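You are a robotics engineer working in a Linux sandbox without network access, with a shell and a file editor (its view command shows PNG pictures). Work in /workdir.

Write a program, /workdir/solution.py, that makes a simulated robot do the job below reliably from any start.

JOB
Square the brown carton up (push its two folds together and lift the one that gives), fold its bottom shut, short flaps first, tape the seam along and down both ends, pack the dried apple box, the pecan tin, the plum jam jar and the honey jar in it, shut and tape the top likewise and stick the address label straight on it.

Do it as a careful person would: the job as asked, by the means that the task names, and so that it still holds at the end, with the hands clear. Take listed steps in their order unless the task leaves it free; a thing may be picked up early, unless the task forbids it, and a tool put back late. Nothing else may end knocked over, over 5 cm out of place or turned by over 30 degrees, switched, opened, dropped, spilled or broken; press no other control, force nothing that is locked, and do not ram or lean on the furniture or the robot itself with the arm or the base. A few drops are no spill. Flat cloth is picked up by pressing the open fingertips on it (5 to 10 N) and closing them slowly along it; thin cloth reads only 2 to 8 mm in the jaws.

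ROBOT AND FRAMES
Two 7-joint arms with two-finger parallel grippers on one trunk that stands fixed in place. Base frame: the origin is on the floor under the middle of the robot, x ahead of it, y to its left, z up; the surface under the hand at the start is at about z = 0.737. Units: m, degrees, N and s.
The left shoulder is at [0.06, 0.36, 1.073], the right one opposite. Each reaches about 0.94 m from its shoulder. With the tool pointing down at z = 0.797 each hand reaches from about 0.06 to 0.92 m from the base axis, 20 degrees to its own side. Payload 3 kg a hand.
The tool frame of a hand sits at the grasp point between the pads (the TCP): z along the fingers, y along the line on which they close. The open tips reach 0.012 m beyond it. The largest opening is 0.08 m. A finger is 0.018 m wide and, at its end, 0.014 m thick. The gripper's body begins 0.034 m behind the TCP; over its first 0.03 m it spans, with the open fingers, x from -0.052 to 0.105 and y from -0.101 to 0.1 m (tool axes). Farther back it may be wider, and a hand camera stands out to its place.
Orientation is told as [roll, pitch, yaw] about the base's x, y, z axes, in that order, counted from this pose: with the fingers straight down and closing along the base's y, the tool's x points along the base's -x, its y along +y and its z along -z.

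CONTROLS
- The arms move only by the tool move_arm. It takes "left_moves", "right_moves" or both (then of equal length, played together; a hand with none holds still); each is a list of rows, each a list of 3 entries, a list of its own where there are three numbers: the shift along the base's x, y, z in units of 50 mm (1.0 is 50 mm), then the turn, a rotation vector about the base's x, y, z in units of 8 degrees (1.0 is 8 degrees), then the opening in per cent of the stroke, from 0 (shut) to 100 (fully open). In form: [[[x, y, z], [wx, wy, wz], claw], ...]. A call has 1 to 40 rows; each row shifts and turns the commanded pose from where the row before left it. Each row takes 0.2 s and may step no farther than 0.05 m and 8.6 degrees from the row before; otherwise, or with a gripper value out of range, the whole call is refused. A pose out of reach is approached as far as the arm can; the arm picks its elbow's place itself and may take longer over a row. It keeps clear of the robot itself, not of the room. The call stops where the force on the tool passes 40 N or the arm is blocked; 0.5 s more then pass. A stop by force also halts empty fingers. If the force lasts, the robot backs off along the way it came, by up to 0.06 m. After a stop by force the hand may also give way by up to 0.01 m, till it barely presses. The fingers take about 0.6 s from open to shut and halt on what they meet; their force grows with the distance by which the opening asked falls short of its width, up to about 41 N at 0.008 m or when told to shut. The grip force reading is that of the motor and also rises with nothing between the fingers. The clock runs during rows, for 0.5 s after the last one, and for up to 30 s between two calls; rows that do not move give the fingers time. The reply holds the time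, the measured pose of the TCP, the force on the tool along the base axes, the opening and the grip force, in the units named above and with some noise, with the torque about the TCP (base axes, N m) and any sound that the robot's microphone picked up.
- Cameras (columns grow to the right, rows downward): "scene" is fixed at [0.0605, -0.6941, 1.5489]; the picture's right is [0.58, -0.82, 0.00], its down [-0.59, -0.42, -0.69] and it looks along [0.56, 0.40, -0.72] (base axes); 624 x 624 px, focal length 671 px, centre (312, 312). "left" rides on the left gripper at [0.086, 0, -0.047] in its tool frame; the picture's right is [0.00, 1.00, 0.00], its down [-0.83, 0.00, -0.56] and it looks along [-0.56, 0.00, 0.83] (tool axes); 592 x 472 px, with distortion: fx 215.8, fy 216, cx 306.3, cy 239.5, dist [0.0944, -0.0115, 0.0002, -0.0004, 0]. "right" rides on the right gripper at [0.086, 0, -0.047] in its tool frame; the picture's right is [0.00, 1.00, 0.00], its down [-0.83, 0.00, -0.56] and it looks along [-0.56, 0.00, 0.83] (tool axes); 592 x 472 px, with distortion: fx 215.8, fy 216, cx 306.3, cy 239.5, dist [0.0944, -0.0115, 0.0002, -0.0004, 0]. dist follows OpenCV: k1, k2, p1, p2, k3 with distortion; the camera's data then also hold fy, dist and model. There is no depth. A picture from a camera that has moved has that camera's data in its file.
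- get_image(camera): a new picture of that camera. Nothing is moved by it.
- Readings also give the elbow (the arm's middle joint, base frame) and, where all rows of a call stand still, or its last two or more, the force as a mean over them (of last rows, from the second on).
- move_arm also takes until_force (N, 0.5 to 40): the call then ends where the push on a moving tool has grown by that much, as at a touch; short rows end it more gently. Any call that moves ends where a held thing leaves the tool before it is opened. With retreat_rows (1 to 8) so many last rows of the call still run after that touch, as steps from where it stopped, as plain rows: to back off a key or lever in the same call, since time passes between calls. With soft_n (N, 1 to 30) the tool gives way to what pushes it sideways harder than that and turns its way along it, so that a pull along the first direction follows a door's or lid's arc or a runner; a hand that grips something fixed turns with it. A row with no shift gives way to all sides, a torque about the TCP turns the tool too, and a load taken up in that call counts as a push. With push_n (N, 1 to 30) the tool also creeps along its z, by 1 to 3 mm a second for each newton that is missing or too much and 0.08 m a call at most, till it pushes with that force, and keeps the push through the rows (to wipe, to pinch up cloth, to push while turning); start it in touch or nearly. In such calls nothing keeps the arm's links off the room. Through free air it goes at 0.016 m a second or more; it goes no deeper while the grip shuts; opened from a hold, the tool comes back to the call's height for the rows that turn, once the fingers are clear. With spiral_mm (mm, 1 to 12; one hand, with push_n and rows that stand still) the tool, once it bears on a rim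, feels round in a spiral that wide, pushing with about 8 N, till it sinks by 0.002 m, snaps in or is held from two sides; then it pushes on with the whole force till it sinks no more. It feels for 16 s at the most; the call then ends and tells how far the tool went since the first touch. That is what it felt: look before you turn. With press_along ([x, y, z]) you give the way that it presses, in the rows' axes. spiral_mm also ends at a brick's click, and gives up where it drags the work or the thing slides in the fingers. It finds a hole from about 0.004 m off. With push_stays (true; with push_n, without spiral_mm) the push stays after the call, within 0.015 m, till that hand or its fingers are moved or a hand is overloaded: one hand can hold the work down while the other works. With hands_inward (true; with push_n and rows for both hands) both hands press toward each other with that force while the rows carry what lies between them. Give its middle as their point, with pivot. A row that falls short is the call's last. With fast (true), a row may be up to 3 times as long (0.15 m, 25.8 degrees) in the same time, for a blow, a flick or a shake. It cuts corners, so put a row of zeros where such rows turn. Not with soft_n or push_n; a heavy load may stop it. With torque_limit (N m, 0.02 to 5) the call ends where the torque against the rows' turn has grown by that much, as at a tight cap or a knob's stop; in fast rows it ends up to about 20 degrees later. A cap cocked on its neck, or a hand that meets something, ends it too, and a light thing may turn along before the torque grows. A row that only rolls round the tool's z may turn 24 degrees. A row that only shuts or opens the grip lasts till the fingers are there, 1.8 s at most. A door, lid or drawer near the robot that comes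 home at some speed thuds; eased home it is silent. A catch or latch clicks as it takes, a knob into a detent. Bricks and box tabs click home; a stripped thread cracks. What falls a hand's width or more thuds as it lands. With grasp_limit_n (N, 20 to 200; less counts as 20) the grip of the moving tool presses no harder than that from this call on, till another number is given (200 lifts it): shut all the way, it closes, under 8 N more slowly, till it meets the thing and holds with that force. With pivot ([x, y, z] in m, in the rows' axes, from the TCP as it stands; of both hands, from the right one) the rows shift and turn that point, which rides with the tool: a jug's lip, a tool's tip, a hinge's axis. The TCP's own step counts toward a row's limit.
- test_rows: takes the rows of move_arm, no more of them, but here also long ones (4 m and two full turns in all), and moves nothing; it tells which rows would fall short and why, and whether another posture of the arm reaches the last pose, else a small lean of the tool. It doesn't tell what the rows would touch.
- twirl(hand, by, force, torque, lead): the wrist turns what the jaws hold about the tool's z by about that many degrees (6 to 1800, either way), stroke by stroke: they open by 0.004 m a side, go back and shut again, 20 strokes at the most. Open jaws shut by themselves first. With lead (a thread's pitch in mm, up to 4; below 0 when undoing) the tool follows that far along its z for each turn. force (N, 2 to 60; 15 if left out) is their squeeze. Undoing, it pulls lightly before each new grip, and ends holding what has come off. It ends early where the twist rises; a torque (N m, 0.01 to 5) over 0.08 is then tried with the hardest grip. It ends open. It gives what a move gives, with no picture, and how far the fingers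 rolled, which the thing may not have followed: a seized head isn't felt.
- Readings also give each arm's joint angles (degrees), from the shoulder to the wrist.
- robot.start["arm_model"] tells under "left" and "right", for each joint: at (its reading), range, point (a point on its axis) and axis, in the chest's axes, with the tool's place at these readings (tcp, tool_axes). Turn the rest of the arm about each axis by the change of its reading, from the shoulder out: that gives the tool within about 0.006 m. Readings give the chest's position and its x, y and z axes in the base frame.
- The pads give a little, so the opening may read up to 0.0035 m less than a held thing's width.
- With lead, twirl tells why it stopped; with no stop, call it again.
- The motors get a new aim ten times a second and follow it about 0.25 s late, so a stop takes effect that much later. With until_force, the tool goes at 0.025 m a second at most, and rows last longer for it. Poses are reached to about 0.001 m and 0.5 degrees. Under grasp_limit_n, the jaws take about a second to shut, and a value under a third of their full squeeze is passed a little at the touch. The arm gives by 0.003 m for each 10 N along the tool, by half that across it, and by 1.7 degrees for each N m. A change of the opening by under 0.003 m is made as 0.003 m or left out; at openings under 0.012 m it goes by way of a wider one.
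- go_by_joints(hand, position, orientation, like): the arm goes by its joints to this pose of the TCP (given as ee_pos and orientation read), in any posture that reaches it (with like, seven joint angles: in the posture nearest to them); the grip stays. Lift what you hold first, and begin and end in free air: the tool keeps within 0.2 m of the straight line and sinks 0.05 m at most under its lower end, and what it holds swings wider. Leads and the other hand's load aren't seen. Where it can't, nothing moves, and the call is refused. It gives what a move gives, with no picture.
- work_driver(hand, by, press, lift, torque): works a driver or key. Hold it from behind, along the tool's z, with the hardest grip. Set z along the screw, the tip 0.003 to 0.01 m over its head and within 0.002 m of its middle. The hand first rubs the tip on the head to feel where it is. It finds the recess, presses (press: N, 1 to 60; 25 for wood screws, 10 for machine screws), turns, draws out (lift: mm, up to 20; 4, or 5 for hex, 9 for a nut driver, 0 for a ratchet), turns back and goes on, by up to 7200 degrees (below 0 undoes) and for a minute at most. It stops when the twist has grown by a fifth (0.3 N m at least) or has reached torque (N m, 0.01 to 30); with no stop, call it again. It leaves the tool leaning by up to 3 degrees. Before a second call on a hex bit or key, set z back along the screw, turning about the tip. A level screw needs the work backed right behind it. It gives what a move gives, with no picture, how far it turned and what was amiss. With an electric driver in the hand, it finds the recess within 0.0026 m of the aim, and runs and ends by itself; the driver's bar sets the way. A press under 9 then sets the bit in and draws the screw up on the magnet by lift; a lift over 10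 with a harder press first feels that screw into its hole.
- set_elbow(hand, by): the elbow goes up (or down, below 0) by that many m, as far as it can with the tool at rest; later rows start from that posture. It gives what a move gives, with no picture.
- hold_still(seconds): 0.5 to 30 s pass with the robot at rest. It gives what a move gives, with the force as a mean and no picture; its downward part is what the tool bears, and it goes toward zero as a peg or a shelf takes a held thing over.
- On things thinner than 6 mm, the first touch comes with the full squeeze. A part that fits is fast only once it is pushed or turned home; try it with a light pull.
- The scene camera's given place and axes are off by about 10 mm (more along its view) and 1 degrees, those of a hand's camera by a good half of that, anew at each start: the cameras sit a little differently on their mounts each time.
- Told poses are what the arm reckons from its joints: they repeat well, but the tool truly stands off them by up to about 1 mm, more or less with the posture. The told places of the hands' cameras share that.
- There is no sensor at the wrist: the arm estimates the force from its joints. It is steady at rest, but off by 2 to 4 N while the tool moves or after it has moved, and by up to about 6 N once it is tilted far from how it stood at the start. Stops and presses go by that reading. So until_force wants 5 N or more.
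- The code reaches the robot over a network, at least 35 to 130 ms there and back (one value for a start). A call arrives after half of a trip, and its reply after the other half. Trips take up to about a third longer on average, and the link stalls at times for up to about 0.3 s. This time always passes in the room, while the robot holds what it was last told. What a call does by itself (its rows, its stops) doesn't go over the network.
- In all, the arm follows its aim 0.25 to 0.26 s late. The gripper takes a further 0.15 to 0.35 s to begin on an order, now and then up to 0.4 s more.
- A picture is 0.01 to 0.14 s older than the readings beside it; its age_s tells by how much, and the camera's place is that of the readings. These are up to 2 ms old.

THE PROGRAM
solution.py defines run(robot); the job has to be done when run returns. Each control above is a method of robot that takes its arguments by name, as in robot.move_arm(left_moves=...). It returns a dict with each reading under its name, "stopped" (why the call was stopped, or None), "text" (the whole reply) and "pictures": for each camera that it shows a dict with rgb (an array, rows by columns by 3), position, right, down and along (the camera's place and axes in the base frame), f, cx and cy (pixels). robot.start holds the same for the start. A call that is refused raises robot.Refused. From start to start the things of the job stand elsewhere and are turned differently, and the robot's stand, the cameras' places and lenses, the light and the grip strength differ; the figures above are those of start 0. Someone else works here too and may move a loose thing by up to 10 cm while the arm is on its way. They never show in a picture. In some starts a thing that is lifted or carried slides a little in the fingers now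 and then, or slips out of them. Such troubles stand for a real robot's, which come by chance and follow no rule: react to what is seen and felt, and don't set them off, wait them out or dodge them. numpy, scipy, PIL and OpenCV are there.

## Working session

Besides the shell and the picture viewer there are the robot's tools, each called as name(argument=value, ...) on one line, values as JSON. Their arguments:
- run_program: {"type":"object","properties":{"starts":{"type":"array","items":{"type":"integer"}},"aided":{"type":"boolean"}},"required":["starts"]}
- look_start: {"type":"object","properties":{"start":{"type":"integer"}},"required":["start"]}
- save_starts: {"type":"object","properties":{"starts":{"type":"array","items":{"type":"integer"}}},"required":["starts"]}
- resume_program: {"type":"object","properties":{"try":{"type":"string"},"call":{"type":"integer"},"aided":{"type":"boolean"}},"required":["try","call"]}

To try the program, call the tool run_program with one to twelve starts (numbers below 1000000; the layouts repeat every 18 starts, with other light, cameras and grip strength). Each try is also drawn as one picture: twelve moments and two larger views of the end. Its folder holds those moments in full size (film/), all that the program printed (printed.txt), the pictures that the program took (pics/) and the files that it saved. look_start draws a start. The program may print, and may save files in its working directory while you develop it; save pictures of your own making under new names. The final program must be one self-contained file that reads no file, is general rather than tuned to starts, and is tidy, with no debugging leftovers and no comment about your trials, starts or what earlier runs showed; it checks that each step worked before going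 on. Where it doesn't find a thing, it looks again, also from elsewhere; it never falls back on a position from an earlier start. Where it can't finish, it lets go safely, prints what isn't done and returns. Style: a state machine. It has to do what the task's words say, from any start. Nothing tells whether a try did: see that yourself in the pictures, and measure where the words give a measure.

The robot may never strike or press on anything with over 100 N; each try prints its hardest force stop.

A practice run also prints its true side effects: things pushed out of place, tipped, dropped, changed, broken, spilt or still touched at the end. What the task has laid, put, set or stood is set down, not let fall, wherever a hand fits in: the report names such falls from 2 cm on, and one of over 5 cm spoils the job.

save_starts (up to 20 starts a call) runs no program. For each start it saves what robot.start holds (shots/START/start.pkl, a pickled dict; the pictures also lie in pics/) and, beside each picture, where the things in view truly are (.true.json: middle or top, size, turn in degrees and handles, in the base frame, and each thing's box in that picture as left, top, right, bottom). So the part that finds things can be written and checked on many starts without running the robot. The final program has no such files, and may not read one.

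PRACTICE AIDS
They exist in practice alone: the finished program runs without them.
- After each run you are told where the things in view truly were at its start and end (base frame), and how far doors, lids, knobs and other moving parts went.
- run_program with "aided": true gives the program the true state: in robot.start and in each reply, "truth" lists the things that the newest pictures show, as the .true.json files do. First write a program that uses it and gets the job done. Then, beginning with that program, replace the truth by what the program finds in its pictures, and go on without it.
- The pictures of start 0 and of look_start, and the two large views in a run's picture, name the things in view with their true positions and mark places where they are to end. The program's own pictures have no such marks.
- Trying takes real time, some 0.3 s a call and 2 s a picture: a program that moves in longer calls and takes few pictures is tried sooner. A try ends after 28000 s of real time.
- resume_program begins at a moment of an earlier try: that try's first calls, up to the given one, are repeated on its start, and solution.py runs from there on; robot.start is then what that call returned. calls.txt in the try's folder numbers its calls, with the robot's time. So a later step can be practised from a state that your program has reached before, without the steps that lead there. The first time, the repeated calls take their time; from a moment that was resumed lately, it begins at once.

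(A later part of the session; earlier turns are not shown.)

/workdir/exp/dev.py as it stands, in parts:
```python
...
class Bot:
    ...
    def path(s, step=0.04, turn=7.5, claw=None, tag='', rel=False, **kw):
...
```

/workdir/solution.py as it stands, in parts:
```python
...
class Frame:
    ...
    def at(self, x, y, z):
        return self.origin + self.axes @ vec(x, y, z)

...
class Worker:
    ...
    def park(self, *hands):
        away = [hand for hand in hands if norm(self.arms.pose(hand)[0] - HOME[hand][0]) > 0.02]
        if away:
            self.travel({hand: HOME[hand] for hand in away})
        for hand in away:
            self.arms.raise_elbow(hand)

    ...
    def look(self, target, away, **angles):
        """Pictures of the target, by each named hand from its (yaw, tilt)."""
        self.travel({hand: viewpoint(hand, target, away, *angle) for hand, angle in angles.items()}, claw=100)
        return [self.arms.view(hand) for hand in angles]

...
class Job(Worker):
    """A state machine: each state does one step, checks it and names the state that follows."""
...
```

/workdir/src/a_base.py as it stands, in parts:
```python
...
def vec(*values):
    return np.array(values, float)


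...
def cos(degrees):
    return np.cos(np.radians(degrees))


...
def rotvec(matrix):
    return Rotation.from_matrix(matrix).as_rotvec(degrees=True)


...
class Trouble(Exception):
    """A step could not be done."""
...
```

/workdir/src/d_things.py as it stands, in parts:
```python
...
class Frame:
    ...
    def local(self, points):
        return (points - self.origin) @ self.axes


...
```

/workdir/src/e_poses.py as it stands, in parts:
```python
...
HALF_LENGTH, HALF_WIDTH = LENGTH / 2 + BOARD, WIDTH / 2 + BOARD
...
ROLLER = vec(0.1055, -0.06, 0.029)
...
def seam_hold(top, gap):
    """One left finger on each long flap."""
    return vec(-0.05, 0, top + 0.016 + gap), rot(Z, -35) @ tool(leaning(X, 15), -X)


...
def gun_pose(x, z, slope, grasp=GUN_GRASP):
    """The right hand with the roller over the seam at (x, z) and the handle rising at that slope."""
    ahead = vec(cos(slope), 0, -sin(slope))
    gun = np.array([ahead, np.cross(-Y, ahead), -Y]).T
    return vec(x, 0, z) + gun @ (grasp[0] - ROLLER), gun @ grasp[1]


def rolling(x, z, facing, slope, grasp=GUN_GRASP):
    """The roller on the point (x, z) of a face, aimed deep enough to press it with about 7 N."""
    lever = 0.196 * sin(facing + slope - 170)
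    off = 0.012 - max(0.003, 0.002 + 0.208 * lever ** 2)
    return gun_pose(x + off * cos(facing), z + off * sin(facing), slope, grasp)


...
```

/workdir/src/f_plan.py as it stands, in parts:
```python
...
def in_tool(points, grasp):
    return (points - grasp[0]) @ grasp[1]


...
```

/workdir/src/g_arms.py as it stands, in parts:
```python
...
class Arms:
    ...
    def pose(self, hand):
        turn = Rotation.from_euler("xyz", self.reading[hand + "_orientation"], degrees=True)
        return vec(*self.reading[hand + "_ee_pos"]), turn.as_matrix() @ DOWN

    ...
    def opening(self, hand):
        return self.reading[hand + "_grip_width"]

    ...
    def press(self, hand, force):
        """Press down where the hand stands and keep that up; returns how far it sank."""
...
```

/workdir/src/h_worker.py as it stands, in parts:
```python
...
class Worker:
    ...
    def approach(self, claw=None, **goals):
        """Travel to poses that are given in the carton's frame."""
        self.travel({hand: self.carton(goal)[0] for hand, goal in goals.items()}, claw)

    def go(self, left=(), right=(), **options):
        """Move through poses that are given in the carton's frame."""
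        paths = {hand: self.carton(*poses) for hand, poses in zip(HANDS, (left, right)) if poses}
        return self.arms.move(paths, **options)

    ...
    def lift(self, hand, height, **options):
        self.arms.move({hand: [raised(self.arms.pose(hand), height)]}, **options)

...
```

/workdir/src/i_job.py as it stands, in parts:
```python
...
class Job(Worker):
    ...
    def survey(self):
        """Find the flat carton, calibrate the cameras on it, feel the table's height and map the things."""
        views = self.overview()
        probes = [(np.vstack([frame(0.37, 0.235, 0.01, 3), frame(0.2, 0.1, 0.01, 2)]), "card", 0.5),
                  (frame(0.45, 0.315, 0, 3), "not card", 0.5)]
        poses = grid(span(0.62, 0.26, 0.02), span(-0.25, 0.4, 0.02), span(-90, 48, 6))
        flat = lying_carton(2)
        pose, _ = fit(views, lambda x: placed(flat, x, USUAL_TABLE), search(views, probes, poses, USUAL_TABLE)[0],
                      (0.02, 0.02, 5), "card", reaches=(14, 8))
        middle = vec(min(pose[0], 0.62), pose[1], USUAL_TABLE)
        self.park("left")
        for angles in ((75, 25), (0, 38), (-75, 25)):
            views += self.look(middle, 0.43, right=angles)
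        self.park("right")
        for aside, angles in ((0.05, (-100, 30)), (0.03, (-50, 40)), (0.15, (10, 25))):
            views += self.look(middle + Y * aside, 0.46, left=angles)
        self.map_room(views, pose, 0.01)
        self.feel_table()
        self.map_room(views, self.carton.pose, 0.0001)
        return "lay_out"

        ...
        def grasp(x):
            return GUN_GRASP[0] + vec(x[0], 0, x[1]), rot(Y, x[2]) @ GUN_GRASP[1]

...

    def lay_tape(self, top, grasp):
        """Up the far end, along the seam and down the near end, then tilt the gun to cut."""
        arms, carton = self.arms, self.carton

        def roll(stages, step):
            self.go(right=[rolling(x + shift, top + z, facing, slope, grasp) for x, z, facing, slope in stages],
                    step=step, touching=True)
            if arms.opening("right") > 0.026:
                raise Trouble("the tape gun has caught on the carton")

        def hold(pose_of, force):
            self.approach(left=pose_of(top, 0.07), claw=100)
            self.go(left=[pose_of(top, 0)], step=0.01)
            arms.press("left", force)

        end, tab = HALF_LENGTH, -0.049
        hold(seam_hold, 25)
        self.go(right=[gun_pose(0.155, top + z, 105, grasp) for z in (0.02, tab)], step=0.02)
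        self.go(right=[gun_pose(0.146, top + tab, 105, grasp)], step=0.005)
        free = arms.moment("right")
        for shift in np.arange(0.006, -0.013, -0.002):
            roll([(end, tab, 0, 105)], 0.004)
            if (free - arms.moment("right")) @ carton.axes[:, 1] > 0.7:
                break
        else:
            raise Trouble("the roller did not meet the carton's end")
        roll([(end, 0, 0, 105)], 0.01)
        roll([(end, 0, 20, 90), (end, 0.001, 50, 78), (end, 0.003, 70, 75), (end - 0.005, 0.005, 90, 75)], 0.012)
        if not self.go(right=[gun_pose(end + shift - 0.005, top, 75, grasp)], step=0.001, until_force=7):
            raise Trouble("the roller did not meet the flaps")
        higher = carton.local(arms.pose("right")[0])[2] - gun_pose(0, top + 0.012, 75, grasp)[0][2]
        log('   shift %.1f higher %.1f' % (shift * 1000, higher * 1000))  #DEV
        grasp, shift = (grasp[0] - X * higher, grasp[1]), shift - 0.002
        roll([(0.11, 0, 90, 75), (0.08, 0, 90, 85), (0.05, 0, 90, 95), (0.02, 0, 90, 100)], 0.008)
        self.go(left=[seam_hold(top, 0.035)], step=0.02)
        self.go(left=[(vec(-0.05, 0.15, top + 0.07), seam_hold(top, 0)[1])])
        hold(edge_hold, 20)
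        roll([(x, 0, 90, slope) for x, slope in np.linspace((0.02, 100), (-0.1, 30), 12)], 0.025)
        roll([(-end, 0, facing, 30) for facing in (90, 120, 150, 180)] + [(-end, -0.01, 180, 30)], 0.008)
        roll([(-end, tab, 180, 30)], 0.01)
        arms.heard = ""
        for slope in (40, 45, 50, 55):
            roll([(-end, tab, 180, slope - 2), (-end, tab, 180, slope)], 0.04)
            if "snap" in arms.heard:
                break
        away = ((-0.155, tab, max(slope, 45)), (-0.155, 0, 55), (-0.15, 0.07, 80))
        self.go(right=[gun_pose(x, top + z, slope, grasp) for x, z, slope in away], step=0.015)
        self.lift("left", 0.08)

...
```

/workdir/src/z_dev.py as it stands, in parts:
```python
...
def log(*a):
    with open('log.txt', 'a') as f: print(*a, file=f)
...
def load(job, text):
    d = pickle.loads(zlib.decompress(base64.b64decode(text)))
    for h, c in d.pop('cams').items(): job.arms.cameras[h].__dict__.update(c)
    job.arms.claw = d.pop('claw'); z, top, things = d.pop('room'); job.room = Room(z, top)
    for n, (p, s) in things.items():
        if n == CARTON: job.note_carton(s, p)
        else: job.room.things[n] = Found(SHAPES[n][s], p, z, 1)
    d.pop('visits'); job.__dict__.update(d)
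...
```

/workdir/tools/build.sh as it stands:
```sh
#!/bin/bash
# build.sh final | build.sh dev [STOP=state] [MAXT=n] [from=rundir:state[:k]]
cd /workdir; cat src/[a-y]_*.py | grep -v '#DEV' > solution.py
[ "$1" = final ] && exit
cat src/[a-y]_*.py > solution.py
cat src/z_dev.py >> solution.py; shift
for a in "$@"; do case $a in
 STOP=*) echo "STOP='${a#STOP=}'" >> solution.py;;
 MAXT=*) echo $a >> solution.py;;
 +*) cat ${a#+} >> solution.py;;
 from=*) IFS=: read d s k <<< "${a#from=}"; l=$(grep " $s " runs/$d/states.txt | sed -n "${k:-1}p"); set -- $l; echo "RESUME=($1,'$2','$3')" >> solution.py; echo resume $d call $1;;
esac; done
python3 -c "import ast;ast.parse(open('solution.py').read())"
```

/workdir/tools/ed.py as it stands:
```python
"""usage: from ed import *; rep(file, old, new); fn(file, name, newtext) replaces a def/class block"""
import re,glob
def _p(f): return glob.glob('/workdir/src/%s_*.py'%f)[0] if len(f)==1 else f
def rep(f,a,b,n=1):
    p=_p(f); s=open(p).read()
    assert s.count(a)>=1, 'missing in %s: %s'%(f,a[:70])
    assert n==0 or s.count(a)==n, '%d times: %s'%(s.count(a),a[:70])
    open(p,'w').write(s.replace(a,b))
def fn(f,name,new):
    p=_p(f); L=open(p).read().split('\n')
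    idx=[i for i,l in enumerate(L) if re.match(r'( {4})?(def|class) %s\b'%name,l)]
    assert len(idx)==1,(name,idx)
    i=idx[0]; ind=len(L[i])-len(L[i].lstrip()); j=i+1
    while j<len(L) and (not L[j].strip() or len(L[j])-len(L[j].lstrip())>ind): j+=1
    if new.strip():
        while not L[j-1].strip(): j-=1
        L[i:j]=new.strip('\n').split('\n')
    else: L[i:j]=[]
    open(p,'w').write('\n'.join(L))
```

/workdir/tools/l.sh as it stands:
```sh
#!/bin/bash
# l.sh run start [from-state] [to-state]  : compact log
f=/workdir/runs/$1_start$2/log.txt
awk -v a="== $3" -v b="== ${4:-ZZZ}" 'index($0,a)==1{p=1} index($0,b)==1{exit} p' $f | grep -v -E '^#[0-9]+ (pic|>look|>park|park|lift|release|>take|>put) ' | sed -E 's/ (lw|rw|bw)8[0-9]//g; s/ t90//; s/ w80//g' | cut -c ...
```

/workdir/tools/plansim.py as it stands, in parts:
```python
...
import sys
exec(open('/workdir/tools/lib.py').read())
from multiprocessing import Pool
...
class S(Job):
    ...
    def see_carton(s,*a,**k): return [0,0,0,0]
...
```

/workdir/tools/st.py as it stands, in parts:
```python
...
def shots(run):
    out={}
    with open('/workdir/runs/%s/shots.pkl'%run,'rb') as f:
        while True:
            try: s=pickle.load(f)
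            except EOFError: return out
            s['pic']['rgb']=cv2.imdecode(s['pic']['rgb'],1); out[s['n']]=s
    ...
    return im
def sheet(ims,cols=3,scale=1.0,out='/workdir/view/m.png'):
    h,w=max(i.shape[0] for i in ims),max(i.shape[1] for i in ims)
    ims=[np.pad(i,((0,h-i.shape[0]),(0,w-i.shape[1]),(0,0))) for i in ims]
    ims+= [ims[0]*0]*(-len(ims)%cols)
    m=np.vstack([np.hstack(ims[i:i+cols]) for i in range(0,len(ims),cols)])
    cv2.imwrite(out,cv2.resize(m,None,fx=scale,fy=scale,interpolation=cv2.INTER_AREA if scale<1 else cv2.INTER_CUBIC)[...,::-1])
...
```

resume_program(try="053_start3", call=400, aided=true)

```text
start 3: the program ran to its end; ended at 933 s after 33 calls; force stops 0; side effects: pp carton back top is still touched; pp gun is still touched; picture: runs/054_start3/film.png
truly, at the start (base frame, m): brown carton middle [0.637, -0.069, 0.748], turned -83.0 degrees; dried apple box middle [0.531, 0.323, 0.764], turned 49.0 degrees; brown carton inside top [0.593, -0.075, 0.835], turned -83.0 degrees; pecan tin middle [0.662, 0.188, 0.762], turned 19.0 degrees; plum jam jar middle [0.628, 0.27, 0.775], turned 92.0 degrees; honey jar middle [0.555, 0.163, 0.775], turned 120.0 degrees; address label middle [0.788, 0.193, 0.822], turned -109.0 degrees; brown carton back bottom flap middle [0.565, -0.25, 0.758], turned to 0.0 degrees (shut 90.0, open 0.0); brown carton front bottom flap middle [0.544, -0.081, 0.748], turned to 0.0 degrees (shut 90.0, open 0.0); brown carton left bottom flap middle [0.543, -0.046, 0.755], turned to 0.0 degrees (shut 90.0, open 0.0); brown carton back wall middle [0.658, -0.238, 0.758], turned to 178.0 degrees (shut 90.0, open 0.0); brown carton left wall middle [0.633, -0.035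, 0.755], turned to 2.0 degrees (shut 90.0, open 0.0); brown carton back top flap middle [0.752, -0.226, 0.758], turned to 0.0 degrees (shut 90.0, open 0.0); brown carton front top flap middle [0.73, -0.058, 0.748], turned to 0.0 degrees (shut 90.0, open 0.0); brown carton left top flap middle [0.722, -0.023, 0.755], turned to 0.0 degrees (shut 90.0, open 0.0); label feeder middle [0.812, 0.184, 0.784], turned -109.0 degrees
truly, at the end (base frame, m): brown carton middle [0.617, -0.279, 0.799], turned 173.0 degrees; address label middle [0.788, 0.193, 0.822], turned -109.0 degrees; brown carton back top flap middle [0.626, -0.149, 0.849], turned to 90.3 degrees (shut 90.0, open 0.0); brown carton back wall middle [0.631, -0.106, 0.799], turned to 92.2 degrees (shut 90.0, open 0.0); red tape gun middle [0.401, -0.169, 0.938], turned -7.0 degrees; brown carton left top flap middle [0.702, -0.203, 0.846], turned to 90.0 degrees (shut 90.0, open 0.0); brown carton right top flap middle [0.546, -0.182, 0.846], turned to 90.0 degrees (shut 90.0, open 0.0); brown carton front top flap middle [0.622, -0.236, 0.849], turned to 90.3 degrees (shut 90.0, open 0.0); brown carton back bottom flap middle [0.626, -0.149, 0.748], turned to 90.0 degrees (shut 90.0, open 0.0); brown carton left wall middle [0.745, -0.207, 0.799], turned to 87.8 degrees (shut 90.0, open 0.0); brown carton right wall middle [0.503, -0.179, 0.799], turned to 87.8 degrees (shut 90.0, open 0.0); label feeder middle [0.812, 0.184, 0.784], turned -109.0 degrees; leaflet middle [1.024, -0.142, 0.879], turned -97.0 degrees
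truly, parts that move: brown carton back bottom flap turns from 90 (shut) to 0 (open) degrees: 0 at the start, 0 to 90.1 on the way, 90 at the end; brown carton front bottom flap turns from 90 (shut) to 0 (open) degrees: 0 at the start, 0 to 90.1 on the way, 90 at the end; brown carton left bottom flap turns from 90 (shut) to 0 (open) degrees: 0 at the start, 0 to 89.8 on the way, 89.7 at the end; brown carton back wall turns from 90 (shut) to 0 (open) degrees: 178 at the start, 92.2 to 178 on the way, 92.2 at the end; brown carton left wall turns from 90 (shut) to 0 (open) degrees: 2 at the start, 2 to 87.8 on the way, 87.8 at the end; brown carton back top flap turns from 90 (shut) to 0 (open) degrees: 0 at the start, 0 to 90.3 on the way, 90.3 at the end; brown carton front top flap turns from 90 (shut) to 0 (open) degrees: 0 at the start, -49.7 to 90.3 on the way, 90.3 at the end; brown carton left top flap turns from 90 (shut) to 0 (open) degrees: 0 at the start, 0 to 95 on the way, 90 at the end
```

```bash
cd /workdir && W=330 tools/l.sh 054 3 tape_top | tail -8
```

```text
#428 >approach L 631,-124,935 F1,-2,-1 c617,-279,799 y173 
#429 hold L 632,-124,866 F-1,-2,0 c617,-279,799 y173 
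#430 hold L 634,-124,866 F-1,-1,20 c617,-279,799 y173 
#431 lay_tape R 376,-167,984 F0,-1,-0 w22 M0.3,-1.2,0.4 c617,-279,799 y173 !! heard: rip, rip, rip
#432 lay_tape R 345,-163,969 F0,-2,4 w23 M0.1,-1.6,0.9 c617,-279,799 y173 !! heard: rip
#433 lay_tape R 345,-163,930 F-1,-1,3 w28 M0.3,-1.9,0.6 c617,-279,799 y173 !! heard: rip
TROUBLE tape_top the tape gun has caught on the carton
END tape_top t933 real174
```

```bash
cd /workdir && W=130 tools/l.sh 054 3 tape_top | sed -n '2,21p'; W=130 tools/l.sh 051 3 tape_bottom flip | grep -E 'lay_tape R|shift'
```

```text
   see carton 0.624,-0.193,-6.380 [51.8 57.3] trust 0.92 err 0,-1 yaw 0.6 | btf53 ftf53 ltf88 rtf88
   see tape gun 0.710,-0.494,20.784 trust 0.82 shape0 err 1,0 -0.2
   see tape gun 0.708,-0.495,20.409 trust 0.77 shape0 err -1,-0 -0.6
#409 take R 635,-551,776 F-1,-1,1 w48 btf53 ftf53 ltf88 rtf88 c617,-279,799 y173 
#410 take R 635,-550,776 F-1,-0,0 w22 btf53 ftf53 ltf88 rtf88 c617,-279,799 y173 
#411 take R 636,-550,806 F0,-1,-4 w22 btf53 ftf53 ltf88 rtf88 c617,-279,799 y173 
#412 >approach R 850,-218,1137 F-2,-3,-7 w22 M0.2,-0.4,0.4 btf53 ftf53 ltf88 rtf88 c617,-279,799 y173 
   held gun [-2.6  0.4 -0.9] 0.60 true [ 2.1 -0.5 -0. ]
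#415 >approach L 575,-188,938 F0,-0,-1 btf53 ftf53 ltf88 rtf88 c617,-279,799 y173 
#416 hold L 575,-189,872 F0,-1,9 e4 btf83 ftf83 c617,-279,799 y173 
#417 hold L 575,-189,865 F-7,5,26 w79 M0.5,-0.1,-0.0 e7 c617,-279,799 y173 
#418 lay_tape R 860,-220,983 F-1,-2,-6 w22 M0.3,-0.3,0.5 c617,-279,799 y173 
#419 lay_tape R 851,-220,984 F0,-2,-6 w22 M0.4,-0.1,0.4 c617,-279,799 y173 
#420 lay_tape R 840,-219,983 F1,-2,-8 w22 M0.4,-0.5,0.5 c617,-279,799 y173 !! heard: rip
#421 lay_tape R 838,-218,983 F4,-2,-9 w22 M0.6,-1.0,0.5 c617,-279,799 y173 
#422 lay_tape R 837,-219,1034 F4,-2,-4 w22 M0.3,-0.7,0.7 c617,-279,799 y173 !! heard: rip
#423 lay_tape R 727,-206,1063 F1,-3,-10 w22 M0.7,-0.1,0.6 c617,-279,799 y173 !! heard: rip, rip
#424 lay_tape R 728,-205,1059 F1,-3,-6 w22 M0.5,-0.4,0.5 e10 c617,-279,799 y173 !! stopped in row 7 (right hand): the force on the
   shift 4.0 higher -2.4
#425 lay_tape R 711,-204,1049 F1,-3,4 w22 M0.4,0.2,0.5 e3 c617,-279,799 y173 !! heard: rip
#159 lay_tape R 856,-204,1065 F-0,-2,-8 w22 M0.4,-0.3,0.5 c610,-268,883 y-6 
#160 lay_tape R 848,-203,1065 F2,-3,-8 w22 M0.5,-0.1,0.6 c610,-268,883 y-6 
#161 lay_tape R 836,-202,1066 F5,-6,-8 w22 M0.4,-0.7,0.7 c610,-268,883 y-6 !! heard: rip
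#162 lay_tape R 834,-202,1066 F5,-4,-8 w22 M0.3,-1.1,0.5 c610,-268,883 y-6 
#163 lay_tape R 833,-202,1115 F5,-3,-7 w22 M0.3,-1.1,0.3 c610,-268,883 y-6 !! heard: rip
#164 lay_tape R 725,-190,1145 F-0,-3,-8 w22 M0.5,-0.1,0.5 c610,-268,883 y-6 !! heard: rip
#165 lay_tape R 725,-191,1143 F2,-5,-4 w22 M0.1,-0.3,0.5 e12 c610,-268,883 y-6 !! stopped in row 6 (right hand): the force on the 
   shift 4.0 higher -0.4
#166 lay_tape R 708,-188,1133 F1,-4,2 w22 M0.3,0.3,0.5 e4 c610,-268,883 y-6 !! heard: rip, rip
#172 lay_tape R 372,-153,1068 F1,-3,-1 w22 M0.4,-1.3,0.3 c610,-267,883 y-6 !! heard: rip, rip, rip
#173 lay_tape R 340,-150,1050 F-4,-2,-7 w22 M0.5,0.7,0.4 c610,-267,883 y-6 !! heard: rip
#174 lay_tape R 340,-150,1011 F-2,-1,-7 w22 M0.4,0.5,0.5 c610,-267,883 y-6 
#175 lay_tape R 367,-153,1036 F-4,-3,-8 w22 M0.6,0.5,0.6 c610,-267,883 y-6 
#176 lay_tape R 381,-154,1046 F-4,-2,-8 w22 M0.5,0.5,0.3 c610,-267,883 y-6 !! heard: snap
#177 lay_tape R 344,-151,1166 F1,-4,-7 w22 M0.5,0.1,0.7 c610,-267,883 y-6 
```

```bash
cd /workdir && cat > /tmp/p.py <<'E'
import sys; sys.path.insert(0,'/workdir/tools')
from ed import *
rep('i','''        grasp, shift = (grasp[0] - X * higher, grasp[1]), shift - 0.002
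''','''        grasp, shift = (grasp[0] - X * higher / 3, grasp[1]), (shift - 0.003) / 2
''')
rep('i','''        roll([(-end, 0, facing, 30) for facing in (90, 120, 150, 180)] + [(-end, -0.01, 180, 30)], 0.008)
        roll([(-end, tab, 180, 30)], 0.01)
''','''        roll([(-end, 0.003, 90, 30), (-end - 0.004, 0.006, 120, 30), (-end - 0.009, 0.003, 150, 30),
              (-end - 0.011, -0.012, 180, 30), (-end, -0.014, 180, 30)], 0.008)
        roll([(-end, tab, 180, 30)], 0.01)
''')
E
python3 /tmp/p.py; tools/build.sh dev MAXT=0 from=053_start3:tape_top
```

```text
resume 053_start3 call 400
```

resume_program(try="053_start3", call=400, aided=true)

```text
start 3: the program ran to its end; ended at 1054 s after 88 calls; force stops 0; side effects: none; picture: runs/055_start3/film.png
truly, at the start (base frame, m): brown carton middle [0.637, -0.069, 0.748], turned -83.0 degrees; dried apple box middle [0.531, 0.323, 0.764], turned 49.0 degrees; brown carton inside top [0.593, -0.075, 0.835], turned -83.0 degrees; pecan tin middle [0.662, 0.188, 0.762], turned 19.0 degrees; plum jam jar middle [0.628, 0.27, 0.775], turned 92.0 degrees; honey jar middle [0.555, 0.163, 0.775], turned 120.0 degrees; address label middle [0.788, 0.193, 0.822], turned -109.0 degrees; brown carton back bottom flap middle [0.565, -0.25, 0.758], turned to 0.0 degrees (shut 90.0, open 0.0); brown carton front bottom flap middle [0.544, -0.081, 0.748], turned to 0.0 degrees (shut 90.0, open 0.0); brown carton left bottom flap middle [0.543, -0.046, 0.755], turned to 0.0 degrees (shut 90.0, open 0.0); brown carton back wall middle [0.658, -0.238, 0.758], turned to 178.0 degrees (shut 90.0, open 0.0); brown carton left wall middle [0.633, -0.035, 0.755], turned to 2.0 degrees (shut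 90.0, open 0.0); brown carton back top flap middle [0.752, -0.226, 0.758], turned to 0.0 degrees (shut 90.0, open 0.0); brown carton front top flap middle [0.73, -0.058, 0.748], turned to 0.0 degrees (shut 90.0, open 0.0); brown carton left top flap middle [0.722, -0.023, 0.755], turned to 0.0 degrees (shut 90.0, open 0.0); label feeder middle [0.812, 0.184, 0.784], turned -109.0 degrees
truly, at the end (base frame, m): brown carton middle [0.611, -0.278, 0.799], turned 174.0 degrees; address label middle [0.627, -0.149, 0.851], turned -96.0 degrees
truly, parts that move: brown carton back bottom flap turns from 90 (shut) to 0 (open) degrees: 0 at the start, 0 to 90 on the way, 90 at the end; brown carton front bottom flap turns from 90 (shut) to 0 (open) degrees: 0 at the start, 0 to 90 on the way, 90 at the end; brown carton left bottom flap turns from 90 (shut) to 0 (open) degrees: 0 at the start, 0 to 89.7 on the way, 89.7 at the end; brown carton back wall turns from 90 (shut) to 0 (open) degrees: 178 at the start, 92.2 to 178 on the way, 92.2 at the end; brown carton left wall turns from 90 (shut) to 0 (open) degrees: 2 at the start, 2 to 87.8 on the way, 87.8 at the end; brown carton back top flap turns from 90 (shut) to 0 (open) degrees: 0 at the start, 0 to 90.3 on the way, 90.3 at the end; brown carton front top flap turns from 90 (shut) to 0 (open) degrees: 0 at the start, 0 to 90.3 on the way, 90.2 at the end; brown carton left top flap turns from 90 (shut) to 0 (open) degrees: 0 at the start, 0 to 90 on the way, 90 at the end
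The carton is packed, taped and labelled.
```

```bash
cd /workdir && W=200 tools/l.sh 055 3 tape_top | sed -n '15,$p' | sed 's/ c617,-279,799 y173//'
```

```text
#420 lay_tape R 839,-218,980 F1,-3,-8 w22 M0.4,-0.4,0.4 
#421 lay_tape R 837,-217,981 F2,-2,-9 w22 M0.5,-0.9,0.3 
#422 lay_tape R 836,-218,980 F5,-2,-9 w22 M0.6,-1.1,0.5 !! heard: rip
#423 lay_tape R 836,-218,1030 F3,-4,-7 w22 M0.5,-0.5,0.5 !! heard: rip
#424 lay_tape R 727,-205,1059 F0,-3,-7 w22 M0.4,-0.2,0.5 !! heard: rip
#425 lay_tape R 727,-206,1057 F2,-3,-5 w22 M0.5,-0.4,0.6 e11 !! stopped in row 7 (right hand): the force on the tool changed by as much as was asked; the commanded pose now lies on 
   shift 2.0 higher -1.1
#426 lay_tape R 708,-203,1046 F1,0,-1 w22 M0.5,0.1,0.3 !! heard: rip
#427 lay_tape L 574,-186,886 F-1,-1,-1 e16 
#428 lay_tape L 591,-40,922 F-1,-2,-2 
#429 >approach L 634,-122,936 F-1,-2,-3 
#430 hold L 632,-124,866 F-0,-1,-2 
#431 hold L 634,-125,866 F-1,-1,20 
#432 lay_tape R 375,-167,983 F2,-4,0 w22 M0.2,-1.0,0.7 !! heard: rip, rip, rip
#433 lay_tape R 343,-163,961 F-2,-4,-8 w22 M0.7,0.7,0.9 !! heard: rip, rip
#434 lay_tape R 344,-162,927 F-3,-1,-7 w22 M0.5,0.5,0.7 !! heard: rip
#435 lay_tape R 369,-165,950 F-5,0,-9 w22 M0.6,0.5,0.4 !! heard: snap, rip
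#436 lay_tape R 475,-177,1116 F1,-2,-8 w22 M0.4,-0.0,0.5 !! heard: snap
#440 put R 635,-550,777 F-0,-2,-5 w22 
#442 put R 634,-549,847 F1,-1,0 w48 
   see carton 0.625,-0.193,-6.419 [87.  90.9] trust 0.89 err 1,-1 yaw 0.6 |
== label @446 t966 real163
   see address label 0.787,0.192,-19.375 trust 0.86 shape0 err -1,-1 -0.4
#452 >label L 698,223,902 F-2,-2,-2 w40 M0.3,-0.4,0.2 
#453 label L 707,220,831 F0,-2,-1 w40 
#454 label L 736,210,831 F-2,0,-1 w40 
#455 label L 740,209,842 F1,-3,4 w0 M0.1,-0.5,0.1 e4 
#456 label L 740,209,842 F0,-4,4 w0 M0.2,-0.5,0.2 | R 391,-640,1101 F0,-1,-1 
#457 label L 707,221,888 F-1,-1,-2 w0 e3 
#458 label L 661,237,981 F-2,-2,-3 w0 M0.2,-0.6,-0.0  
#459 label L 617,-150,982 F-1,-1,-1 w0 
#460 label L 588,-146,886 F2,-1,-0 w0 c616,-279,799 y173 
#461 label L 584,-146,880 F3,0,3 w0 c612,-279,799 y174 
#462 label L 587,-146,880 F-0,-0,-1 w12 c612,-279,799 y174 
#463 label L 599,-146,891 F-1,-1,-2 w40 c612,-279,799 y174 
#464 label L 564,-144,892 F-0,-1,-1 w40 c611,-278,799 y174 
#465 label L 543,-140,941 F-0,-2,-1 w40 c611,-278,799 y174 
#468 >approach R 629,-150,887 F-0,-2,0 w28 c611,-278,799 y174 
#469 label R 630,-151,868 F-0,-1,-0 w28 c611,-278,799 y174 
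#470 label R 630,-151,864 F-4,-3,10 w28 e4 c611,-278,799 y174 
#472 >approach R 652,-152,889 F-0,-2,1 w28 c611,-278,799 y174 
#473 label R 653,-154,867 F-0,-1,-0 w28 c611,-278,799 y174 
#474 label R 653,-154,864 F-4,-0,10 w28 c611,-278,799 y174 
#476 >approach R 675,-156,888 F1,1,-1 w28 c611,-278,799 y174 
#477 label R 674,-156,867 F1,-0,0 w28 c611,-278,799 y174 
#478 label R 675,-155,864 F-5,-2,9 w28 e3 c611,-278,799 y174 
#480 >approach R 606,-148,889 F0,-1,1 w28 c611,-278,799 y174 
#481 label R 607,-149,867 F0,1,1 w28 c611,-278,799 y174 
#482 label R 608,-148,864 F-3,-2,10 w28 c611,-278,799 y174 
#484 >approach R 584,-145,890 F1,0,-0 w28 c611,-278,799 y174 
#485 label R 584,-145,866 F-0,-0,-0 w28 c611,-278,799 y174 
#486 label R 584,-145,864 F-6,1,12 w28 M-0.5,0.1,-0.0 c611,-278,799 y174 
END label t1054 real280
```

View /workdir/runs/055_start3/film.png

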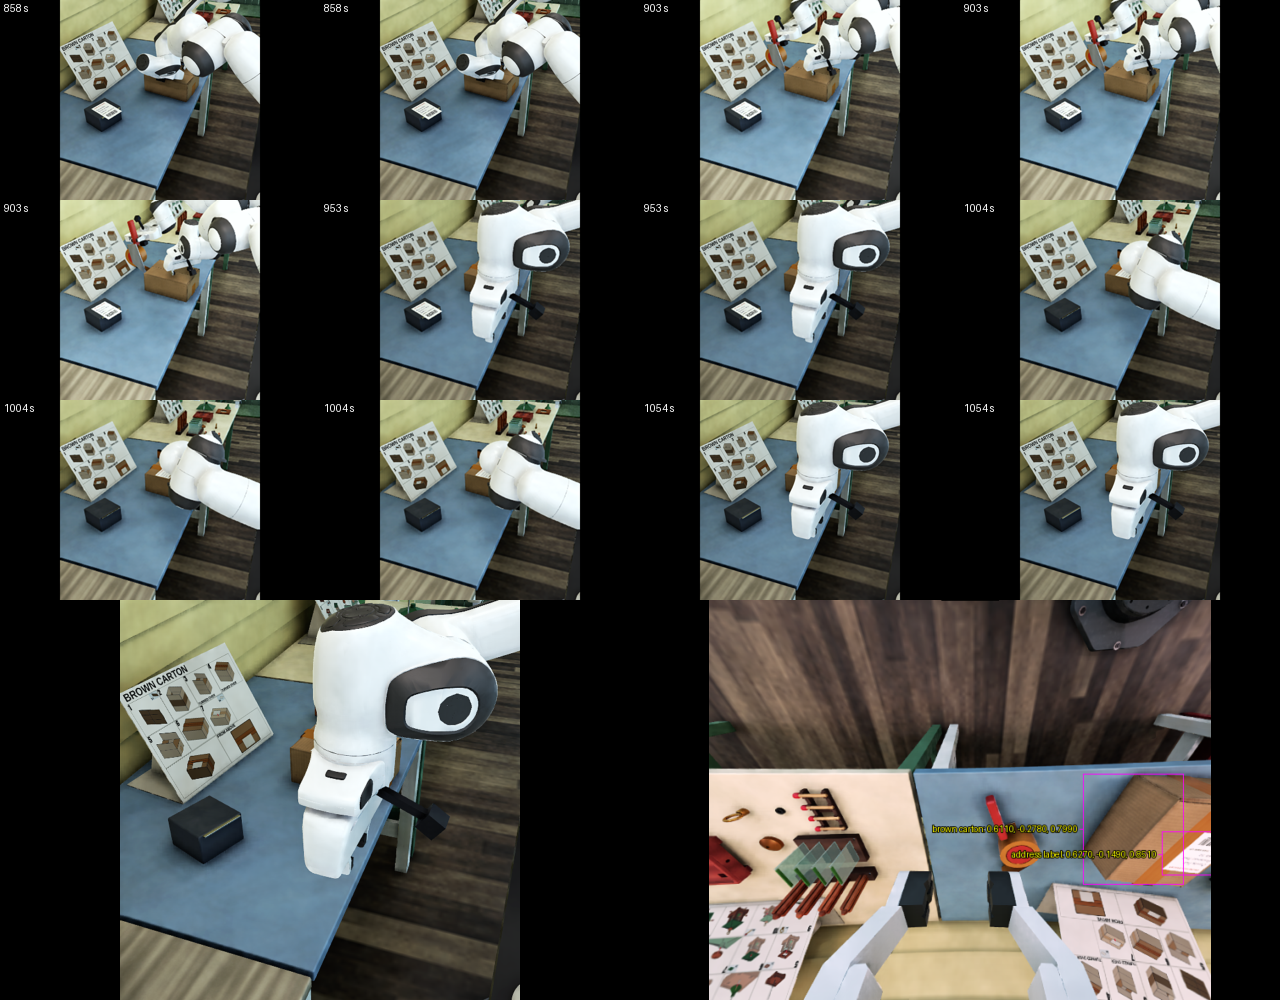

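```bash
cd /workdir && cat > exp/inspect.py <<'E'
def _label(self):
    self.park('left')
    c=self.carton
    self.look(c.at(-0.124,0,0.06),0.25,right=(c.yaw+35,60))
    self.look(c.at(-0.124,0,0.06),0.25,right=(c.yaw+75,70))
    self.look(c.at(0.124,0,0.06),0.25,right=(c.yaw+130,45))
    self.look(c.at(0,0,0.1),0.25,right=(c.yaw,10))
    self.park('right')
    self.look(c.at(-0.124,0,0.06),0.25,left=(c.yaw-35,60))
    self.look(c.at(0.124,0,0.06),0.25,left=(c.yaw-130,45))
    return 'done'
Job.label=_label
E
tools/build.sh dev MAXT=0 from=055_start3:label +exp/inspect.py; sed -i 's/^RESUME=(446/RESUME=(488/' solution.py; tail -2 runs/055_start3/calls.txt | cut -c1-100
```

```text
resume 055_start3 call 446
487 1049.9 s move_arm
488 1054.0 s move_arm
```

resume_program(try="055_start3", call=488, aided=true)

```text
start 3: the program ran to its end; ended at 1090 s after 16 calls; force stops 0; side effects: none; picture: runs/056_start3/film.png
truly, at the start (base frame, m): brown carton middle [0.637, -0.069, 0.748], turned -83.0 degrees; dried apple box middle [0.531, 0.323, 0.764], turned 49.0 degrees; brown carton inside top [0.593, -0.075, 0.835], turned -83.0 degrees; pecan tin middle [0.662, 0.188, 0.762], turned 19.0 degrees; plum jam jar middle [0.628, 0.27, 0.775], turned 92.0 degrees; honey jar middle [0.555, 0.163, 0.775], turned 120.0 degrees; address label middle [0.788, 0.193, 0.822], turned -109.0 degrees; brown carton back bottom flap middle [0.565, -0.25, 0.758], turned to 0.0 degrees (shut 90.0, open 0.0); brown carton front bottom flap middle [0.544, -0.081, 0.748], turned to 0.0 degrees (shut 90.0, open 0.0); brown carton left bottom flap middle [0.543, -0.046, 0.755], turned to 0.0 degrees (shut 90.0, open 0.0); brown carton back wall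 middle [0.658, -0.238, 0.758], turned to 178.0 degrees (shut 90.0, open 0.0); brown carton left wall middle [0.633, -0.035, 0.755], turned to 2.0 degrees (shut 90.0, open 0.0); brown carton back top flap middle [0.752, -0.226, 0.758], turned to 0.0 degrees (shut 90.0, open 0.0); brown carton front top flap middle [0.73, -0.058, 0.748], turned to 0.0 degrees (shut 90.0, open 0.0); brown carton left top flap middle [0.722, -0.023, 0.755], turned to 0.0 degrees (shut 90.0, open 0.0); label feeder middle [0.812, 0.184, 0.784], turned -109.0 degrees
truly, at the end (base frame, m): brown carton middle [0.613, -0.278, 0.799], turned 173.0 degrees; address label middle [0.628, -0.149, 0.851], turned -96.0 degrees
truly, parts that move: brown carton back bottom flap turns from 90 (shut) to 0 (open) degrees: 0 at the start, 0 to 90 on the way, 90 at the end; brown carton front bottom flap turns from 90 (shut) to 0 (open) degrees: 0 at the start, 0 to 90 on the way, 90 at the end; brown carton left bottom flap turns from 90 (shut) to 0 (open) degrees: 0 at the start, 0 to 89.7 on the way, 89.7 at the end; brown carton back wall turns from 90 (shut) to 0 (open) degrees: 178 at the start, 92.3 to 178 on the way, 92.3 at the end; brown carton left wall turns from 90 (shut) to 0 (open) degrees: 2 at the start, 2 to 87.7 on the way, 87.7 at the end; brown carton back top flap turns from 90 (shut) to 0 (open) degrees: 0 at the start, 0 to 90.3 on the way, 90.3 at the end; brown carton front top flap turns from 90 (shut) to 0 (open) degrees: 0 at the start, 0 to 90.3 on the way, 90.2 at the end; brown carton left top flap turns from 90 (shut) to 0 (open) degrees: 0 at the start, 0 to 90.1 on the way, 90 at the end
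The carton is packed, taped and labelled.
```

```bash
cd /tmp && cat > /workdir/tools/sh.py <<'E'
"""sh.py RUN cols scale n n n ... : sheet of raw shots"""
import sys,pickle,cv2,numpy as np
out={}
with open('/workdir/runs/%s/shots.pkl'%sys.argv[1],'rb') as f:
    while True:
        try: s=pickle.load(f); out[s['n']]=s
        except EOFError: break
cols,scale=int(sys.argv[2]),float(sys.argv[3]); ns=[int(a) if int(a)>0 else list(out)[int(a)] for a in sys.argv[4:]] or list(out)
ims=[cv2.putText(cv2.imdecode(out[n]['pic']['rgb'],1),str(n),(5,25),0,.8,(255,255,0),2) for n in ns]; ims+=[ims[0]*0]*(-len(ims)%cols)
m=np.vstack([np.hstack(ims[i:i+cols]) for i in range(0,len(ims),cols)])
cv2.imwrite('/workdir/view/m.png',cv2.resize(m,None,fx=scale,fy=scale,interpolation=cv2.INTER_AREA)[...,::-1])
E
python3 /workdir/tools/sh.py 056_start3 3 .8
```

```text
(no output)
```

View /workdir/view/m.png

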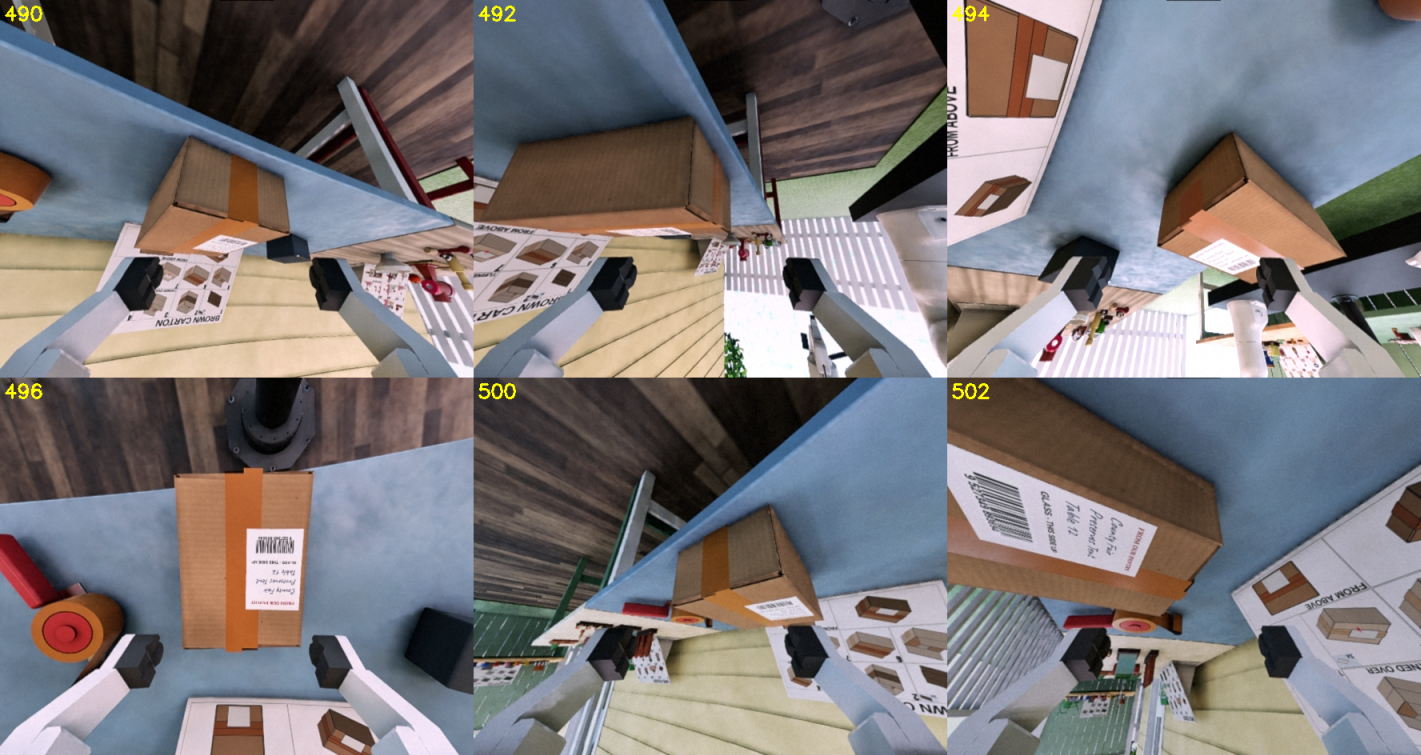

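```bash
cd /tmp && cat > t3.py <<'E'
exec(open('/workdir/tools/st.py').read())
S=shots('056_start3')
def crop(n,x,y,w=160,h=130): return cv2.resize(S[n]['pic']['rgb'][y:y+h,x:x+w],(480,390),interpolation=cv2.INTER_CUBIC)
sheet([crop(490,220,175),crop(492,200,170),crop(496,225,90),crop(500,240,165),crop(494,245,190),crop(502,200,190)],3)
E
python3 t3.py
```

```text
(no output)
```

View /workdir/view/m.png

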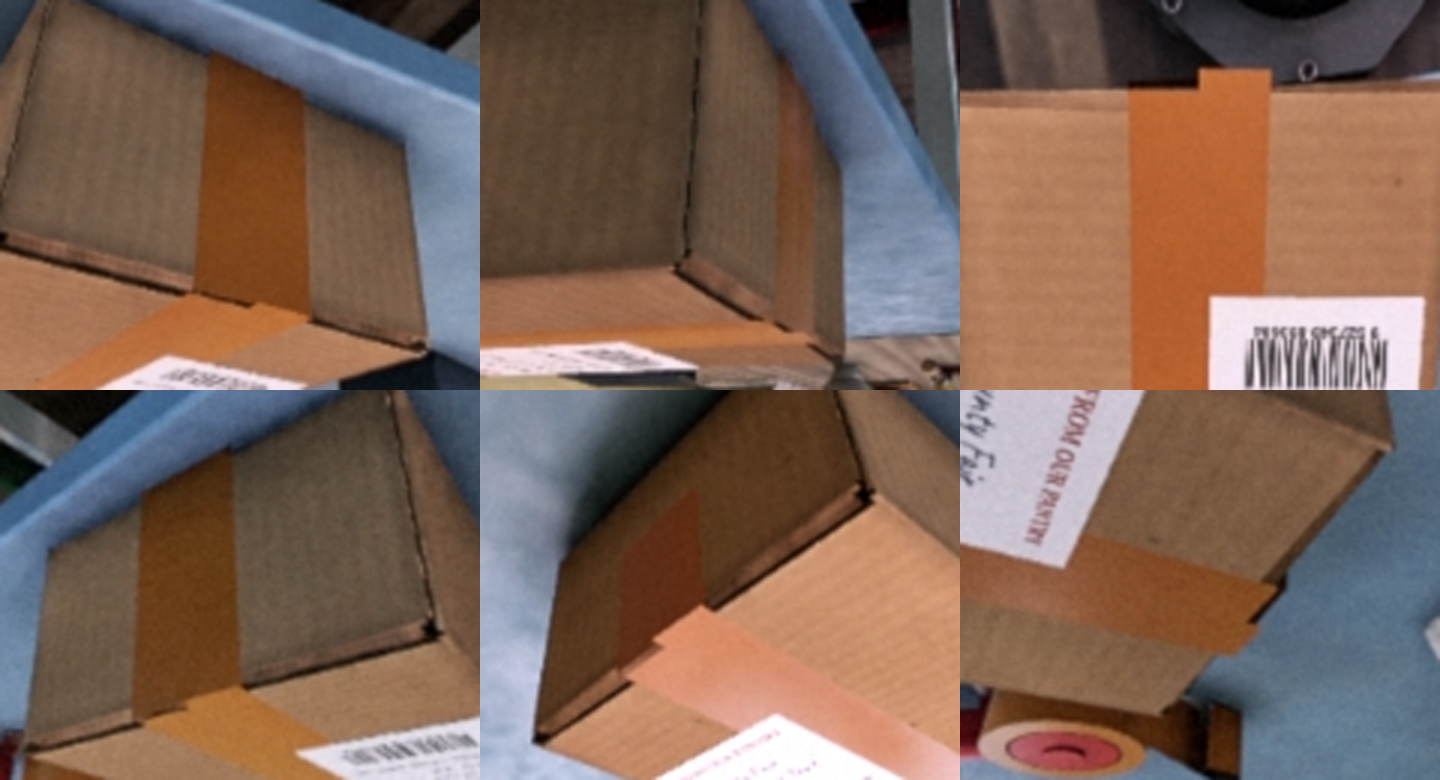

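```bash
cd /tmp && cat > t3.py <<'E'
exec(open('/workdir/tools/st.py').read())
S=shots('051_start3')
def crop(n,x,y,w=240,h=195): return cv2.resize(S[n]['pic']['rgb'][y:y+h,x:x+w],(480,390),interpolation=cv2.INTER_CUBIC)
ims=[crop(186,190,140),crop(187,190,140)]
S=shots('056_start3')
im=crop(494,260,190,100,81); ims.append(np.clip(im*2.2,0,255).astype(np.uint8))
sheet(ims,3)
E
python3 t3.py
```

```text
(no output)
```

View /workdir/view/m.png

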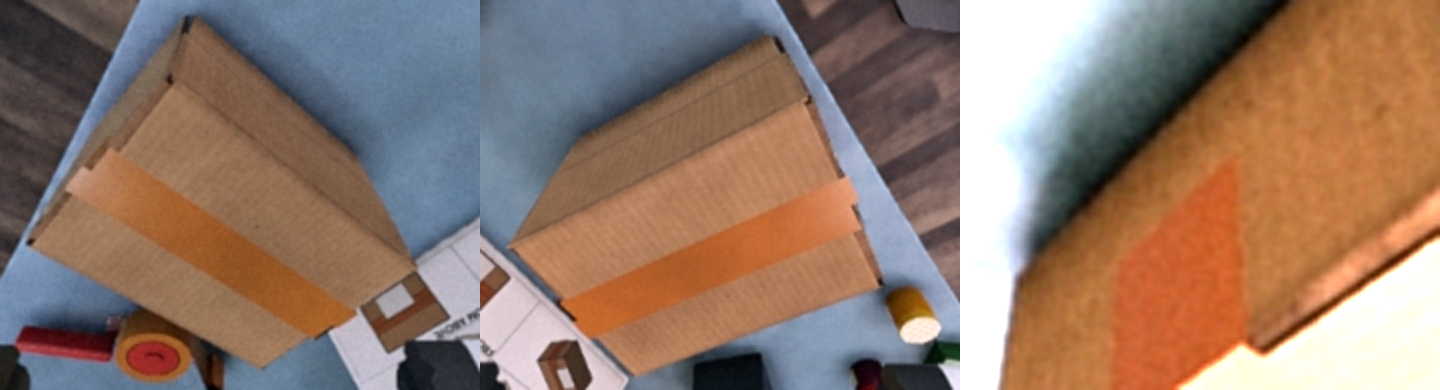

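```bash
cd /workdir
cat > /tmp/p.py <<'E'
import sys; sys.path.insert(0,'/workdir/tools')
from ed import *
fn('i','lay_tape','''
    def lay_tape(self, top, grasp):
        """Up the far end, along the seam and down the near end, then tilt the gun to cut."""
        arms, carton, end = self.arms, self.carton, HALF_LENGTH

        def roll(stages, step):
            self.go(right=[rolling(x, top + z, facing, slope, grasp) for x, z, facing, slope in stages],
                    step=step, touching=True)
            log('      roller', carton.local(arms.pose("right")[0] + arms.pose("right")[1] @ in_tool(ROLLER, grasp)) * 1000 - Z * top * 1000, rotvec(arms.pose("right")[1] @ arms.aim["right"][1].T) * 10)  #DEV
            if arms.opening("right") > 0.026:
                raise Trouble("the tape gun has caught on the carton")

        def hold(pose_of, force):
            self.approach(left=pose_of(top, 0.07), claw=100)
            self.go(left=[pose_of(top, 0)], step=0.01)
            arms.press("left", force)

        def meet_wall(z, facing, slope, give):
            """Close in on an end until the wrist gives by that many degrees; returns where the roller aims."""
            free = arms.pose("right")[1]
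            for x in cos(facing) * (end + np.arange(0.006, -0.016, -0.0015)):
                roll([(x, z, facing, slope)], 0.004)
                if abs(rotvec(arms.pose("right")[1] @ free.T) @ carton.axes[:, 1]) > give:
                    return x
            raise Trouble("the roller did not meet the carton's end")

        hold(seam_hold, 25)
        self.go(right=[gun_pose(0.155, top + z, 105, grasp) for z in (0.02, -0.046)], step=0.02)
        roll([(end + 0.018, -0.046, 0, 105)], 0.004)
        far = meet_wall(-0.046, 0, 105, 1.6)
        roll([(far, 0, 0, 105)], 0.01)
        roll([(far, 0, 20, 90), (far, 0.001, 50, 78), (far, 0.003, 70, 75), (far - 0.005, 0.005, 90, 75)], 0.012)
        if not self.go(right=[gun_pose(far - 0.005, top, 75, grasp)], step=0.001, until_force=7):
            raise Trouble("the roller did not meet the flaps")
        higher = carton.local(arms.pose("right")[0])[2] - gun_pose(0, top + 0.012, 75, grasp)[0][2]
        log('   far %.1f higher %.1f' % (far * 1000, higher * 1000))  #DEV
        grasp = grasp[0] - X * higher / 3, grasp[1]
        roll([(0.11, 0, 90, 75), (0.08, 0, 90, 85), (0.05, 0, 90, 95), (0.02, 0, 90, 100)], 0.008)
        self.go(left=[seam_hold(top, 0.035)], step=0.02)
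        self.go(left=[(vec(-0.05, 0.15, top + 0.07), seam_hold(top, 0)[1])])
        hold(edge_hold, 20)
        roll([(x, 0, 90, slope) for x, slope in np.linspace((0.02, 100), (-0.1, 30), 12)], 0.025)
        roll([(-end + 0.005, 0, 90, 30), (-end - 0.004, 0.006, 120, 30), (-end - 0.011, 0.003, 150, 30),
              (-end - 0.014, -0.008, 180, 30), (-end - 0.012, -0.012, 180, 30)], 0.008)
        near = meet_wall(-0.012, 180, 30, 1.3)
        roll([(near, -0.043, 180, 30)], 0.008)
        arms.heard = ""
        for slope in range(34, 58, 3):
            roll([(near, -0.043, 180, slope)], 0.02)
            if "snap" in arms.heard:
                break
        away = ((-0.155, -0.04, max(slope, 45)), (-0.155, 0, 55), (-0.15, 0.07, 80))
        self.go(right=[gun_pose(x, top + z, slope, grasp) for x, z, slope in away], step=0.015)
        self.lift("left", 0.08)

    def tape_is_on(self, top):
        """Whether tape is seen on both flaps all along the seam, and down both ends."""
        carton = self.carton
        views = [self.look(carton.at(end * HALF_LENGTH, 0, top), 0.22, right=(carton.yaw + 85 * (1 + end), 35))[0]
                 for end in (-1, 1)]
        return True
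''')
rep('i','''        self.park("right")
        if min(self.see_carton(model, [(90, 90), (53, 53)], (4, 4))) < 80:
            raise Trouble("the tape does not hold the flaps")
''','''        if not self.tape_is_on(top):
            raise Trouble("the tape is not on all the way")
''')
E
python3 /tmp/p.py; tools/build.sh dev MAXT=0 STOP=flip from=051_start3:tape_bottom
```

```text
resume 051_start3 call 136
```

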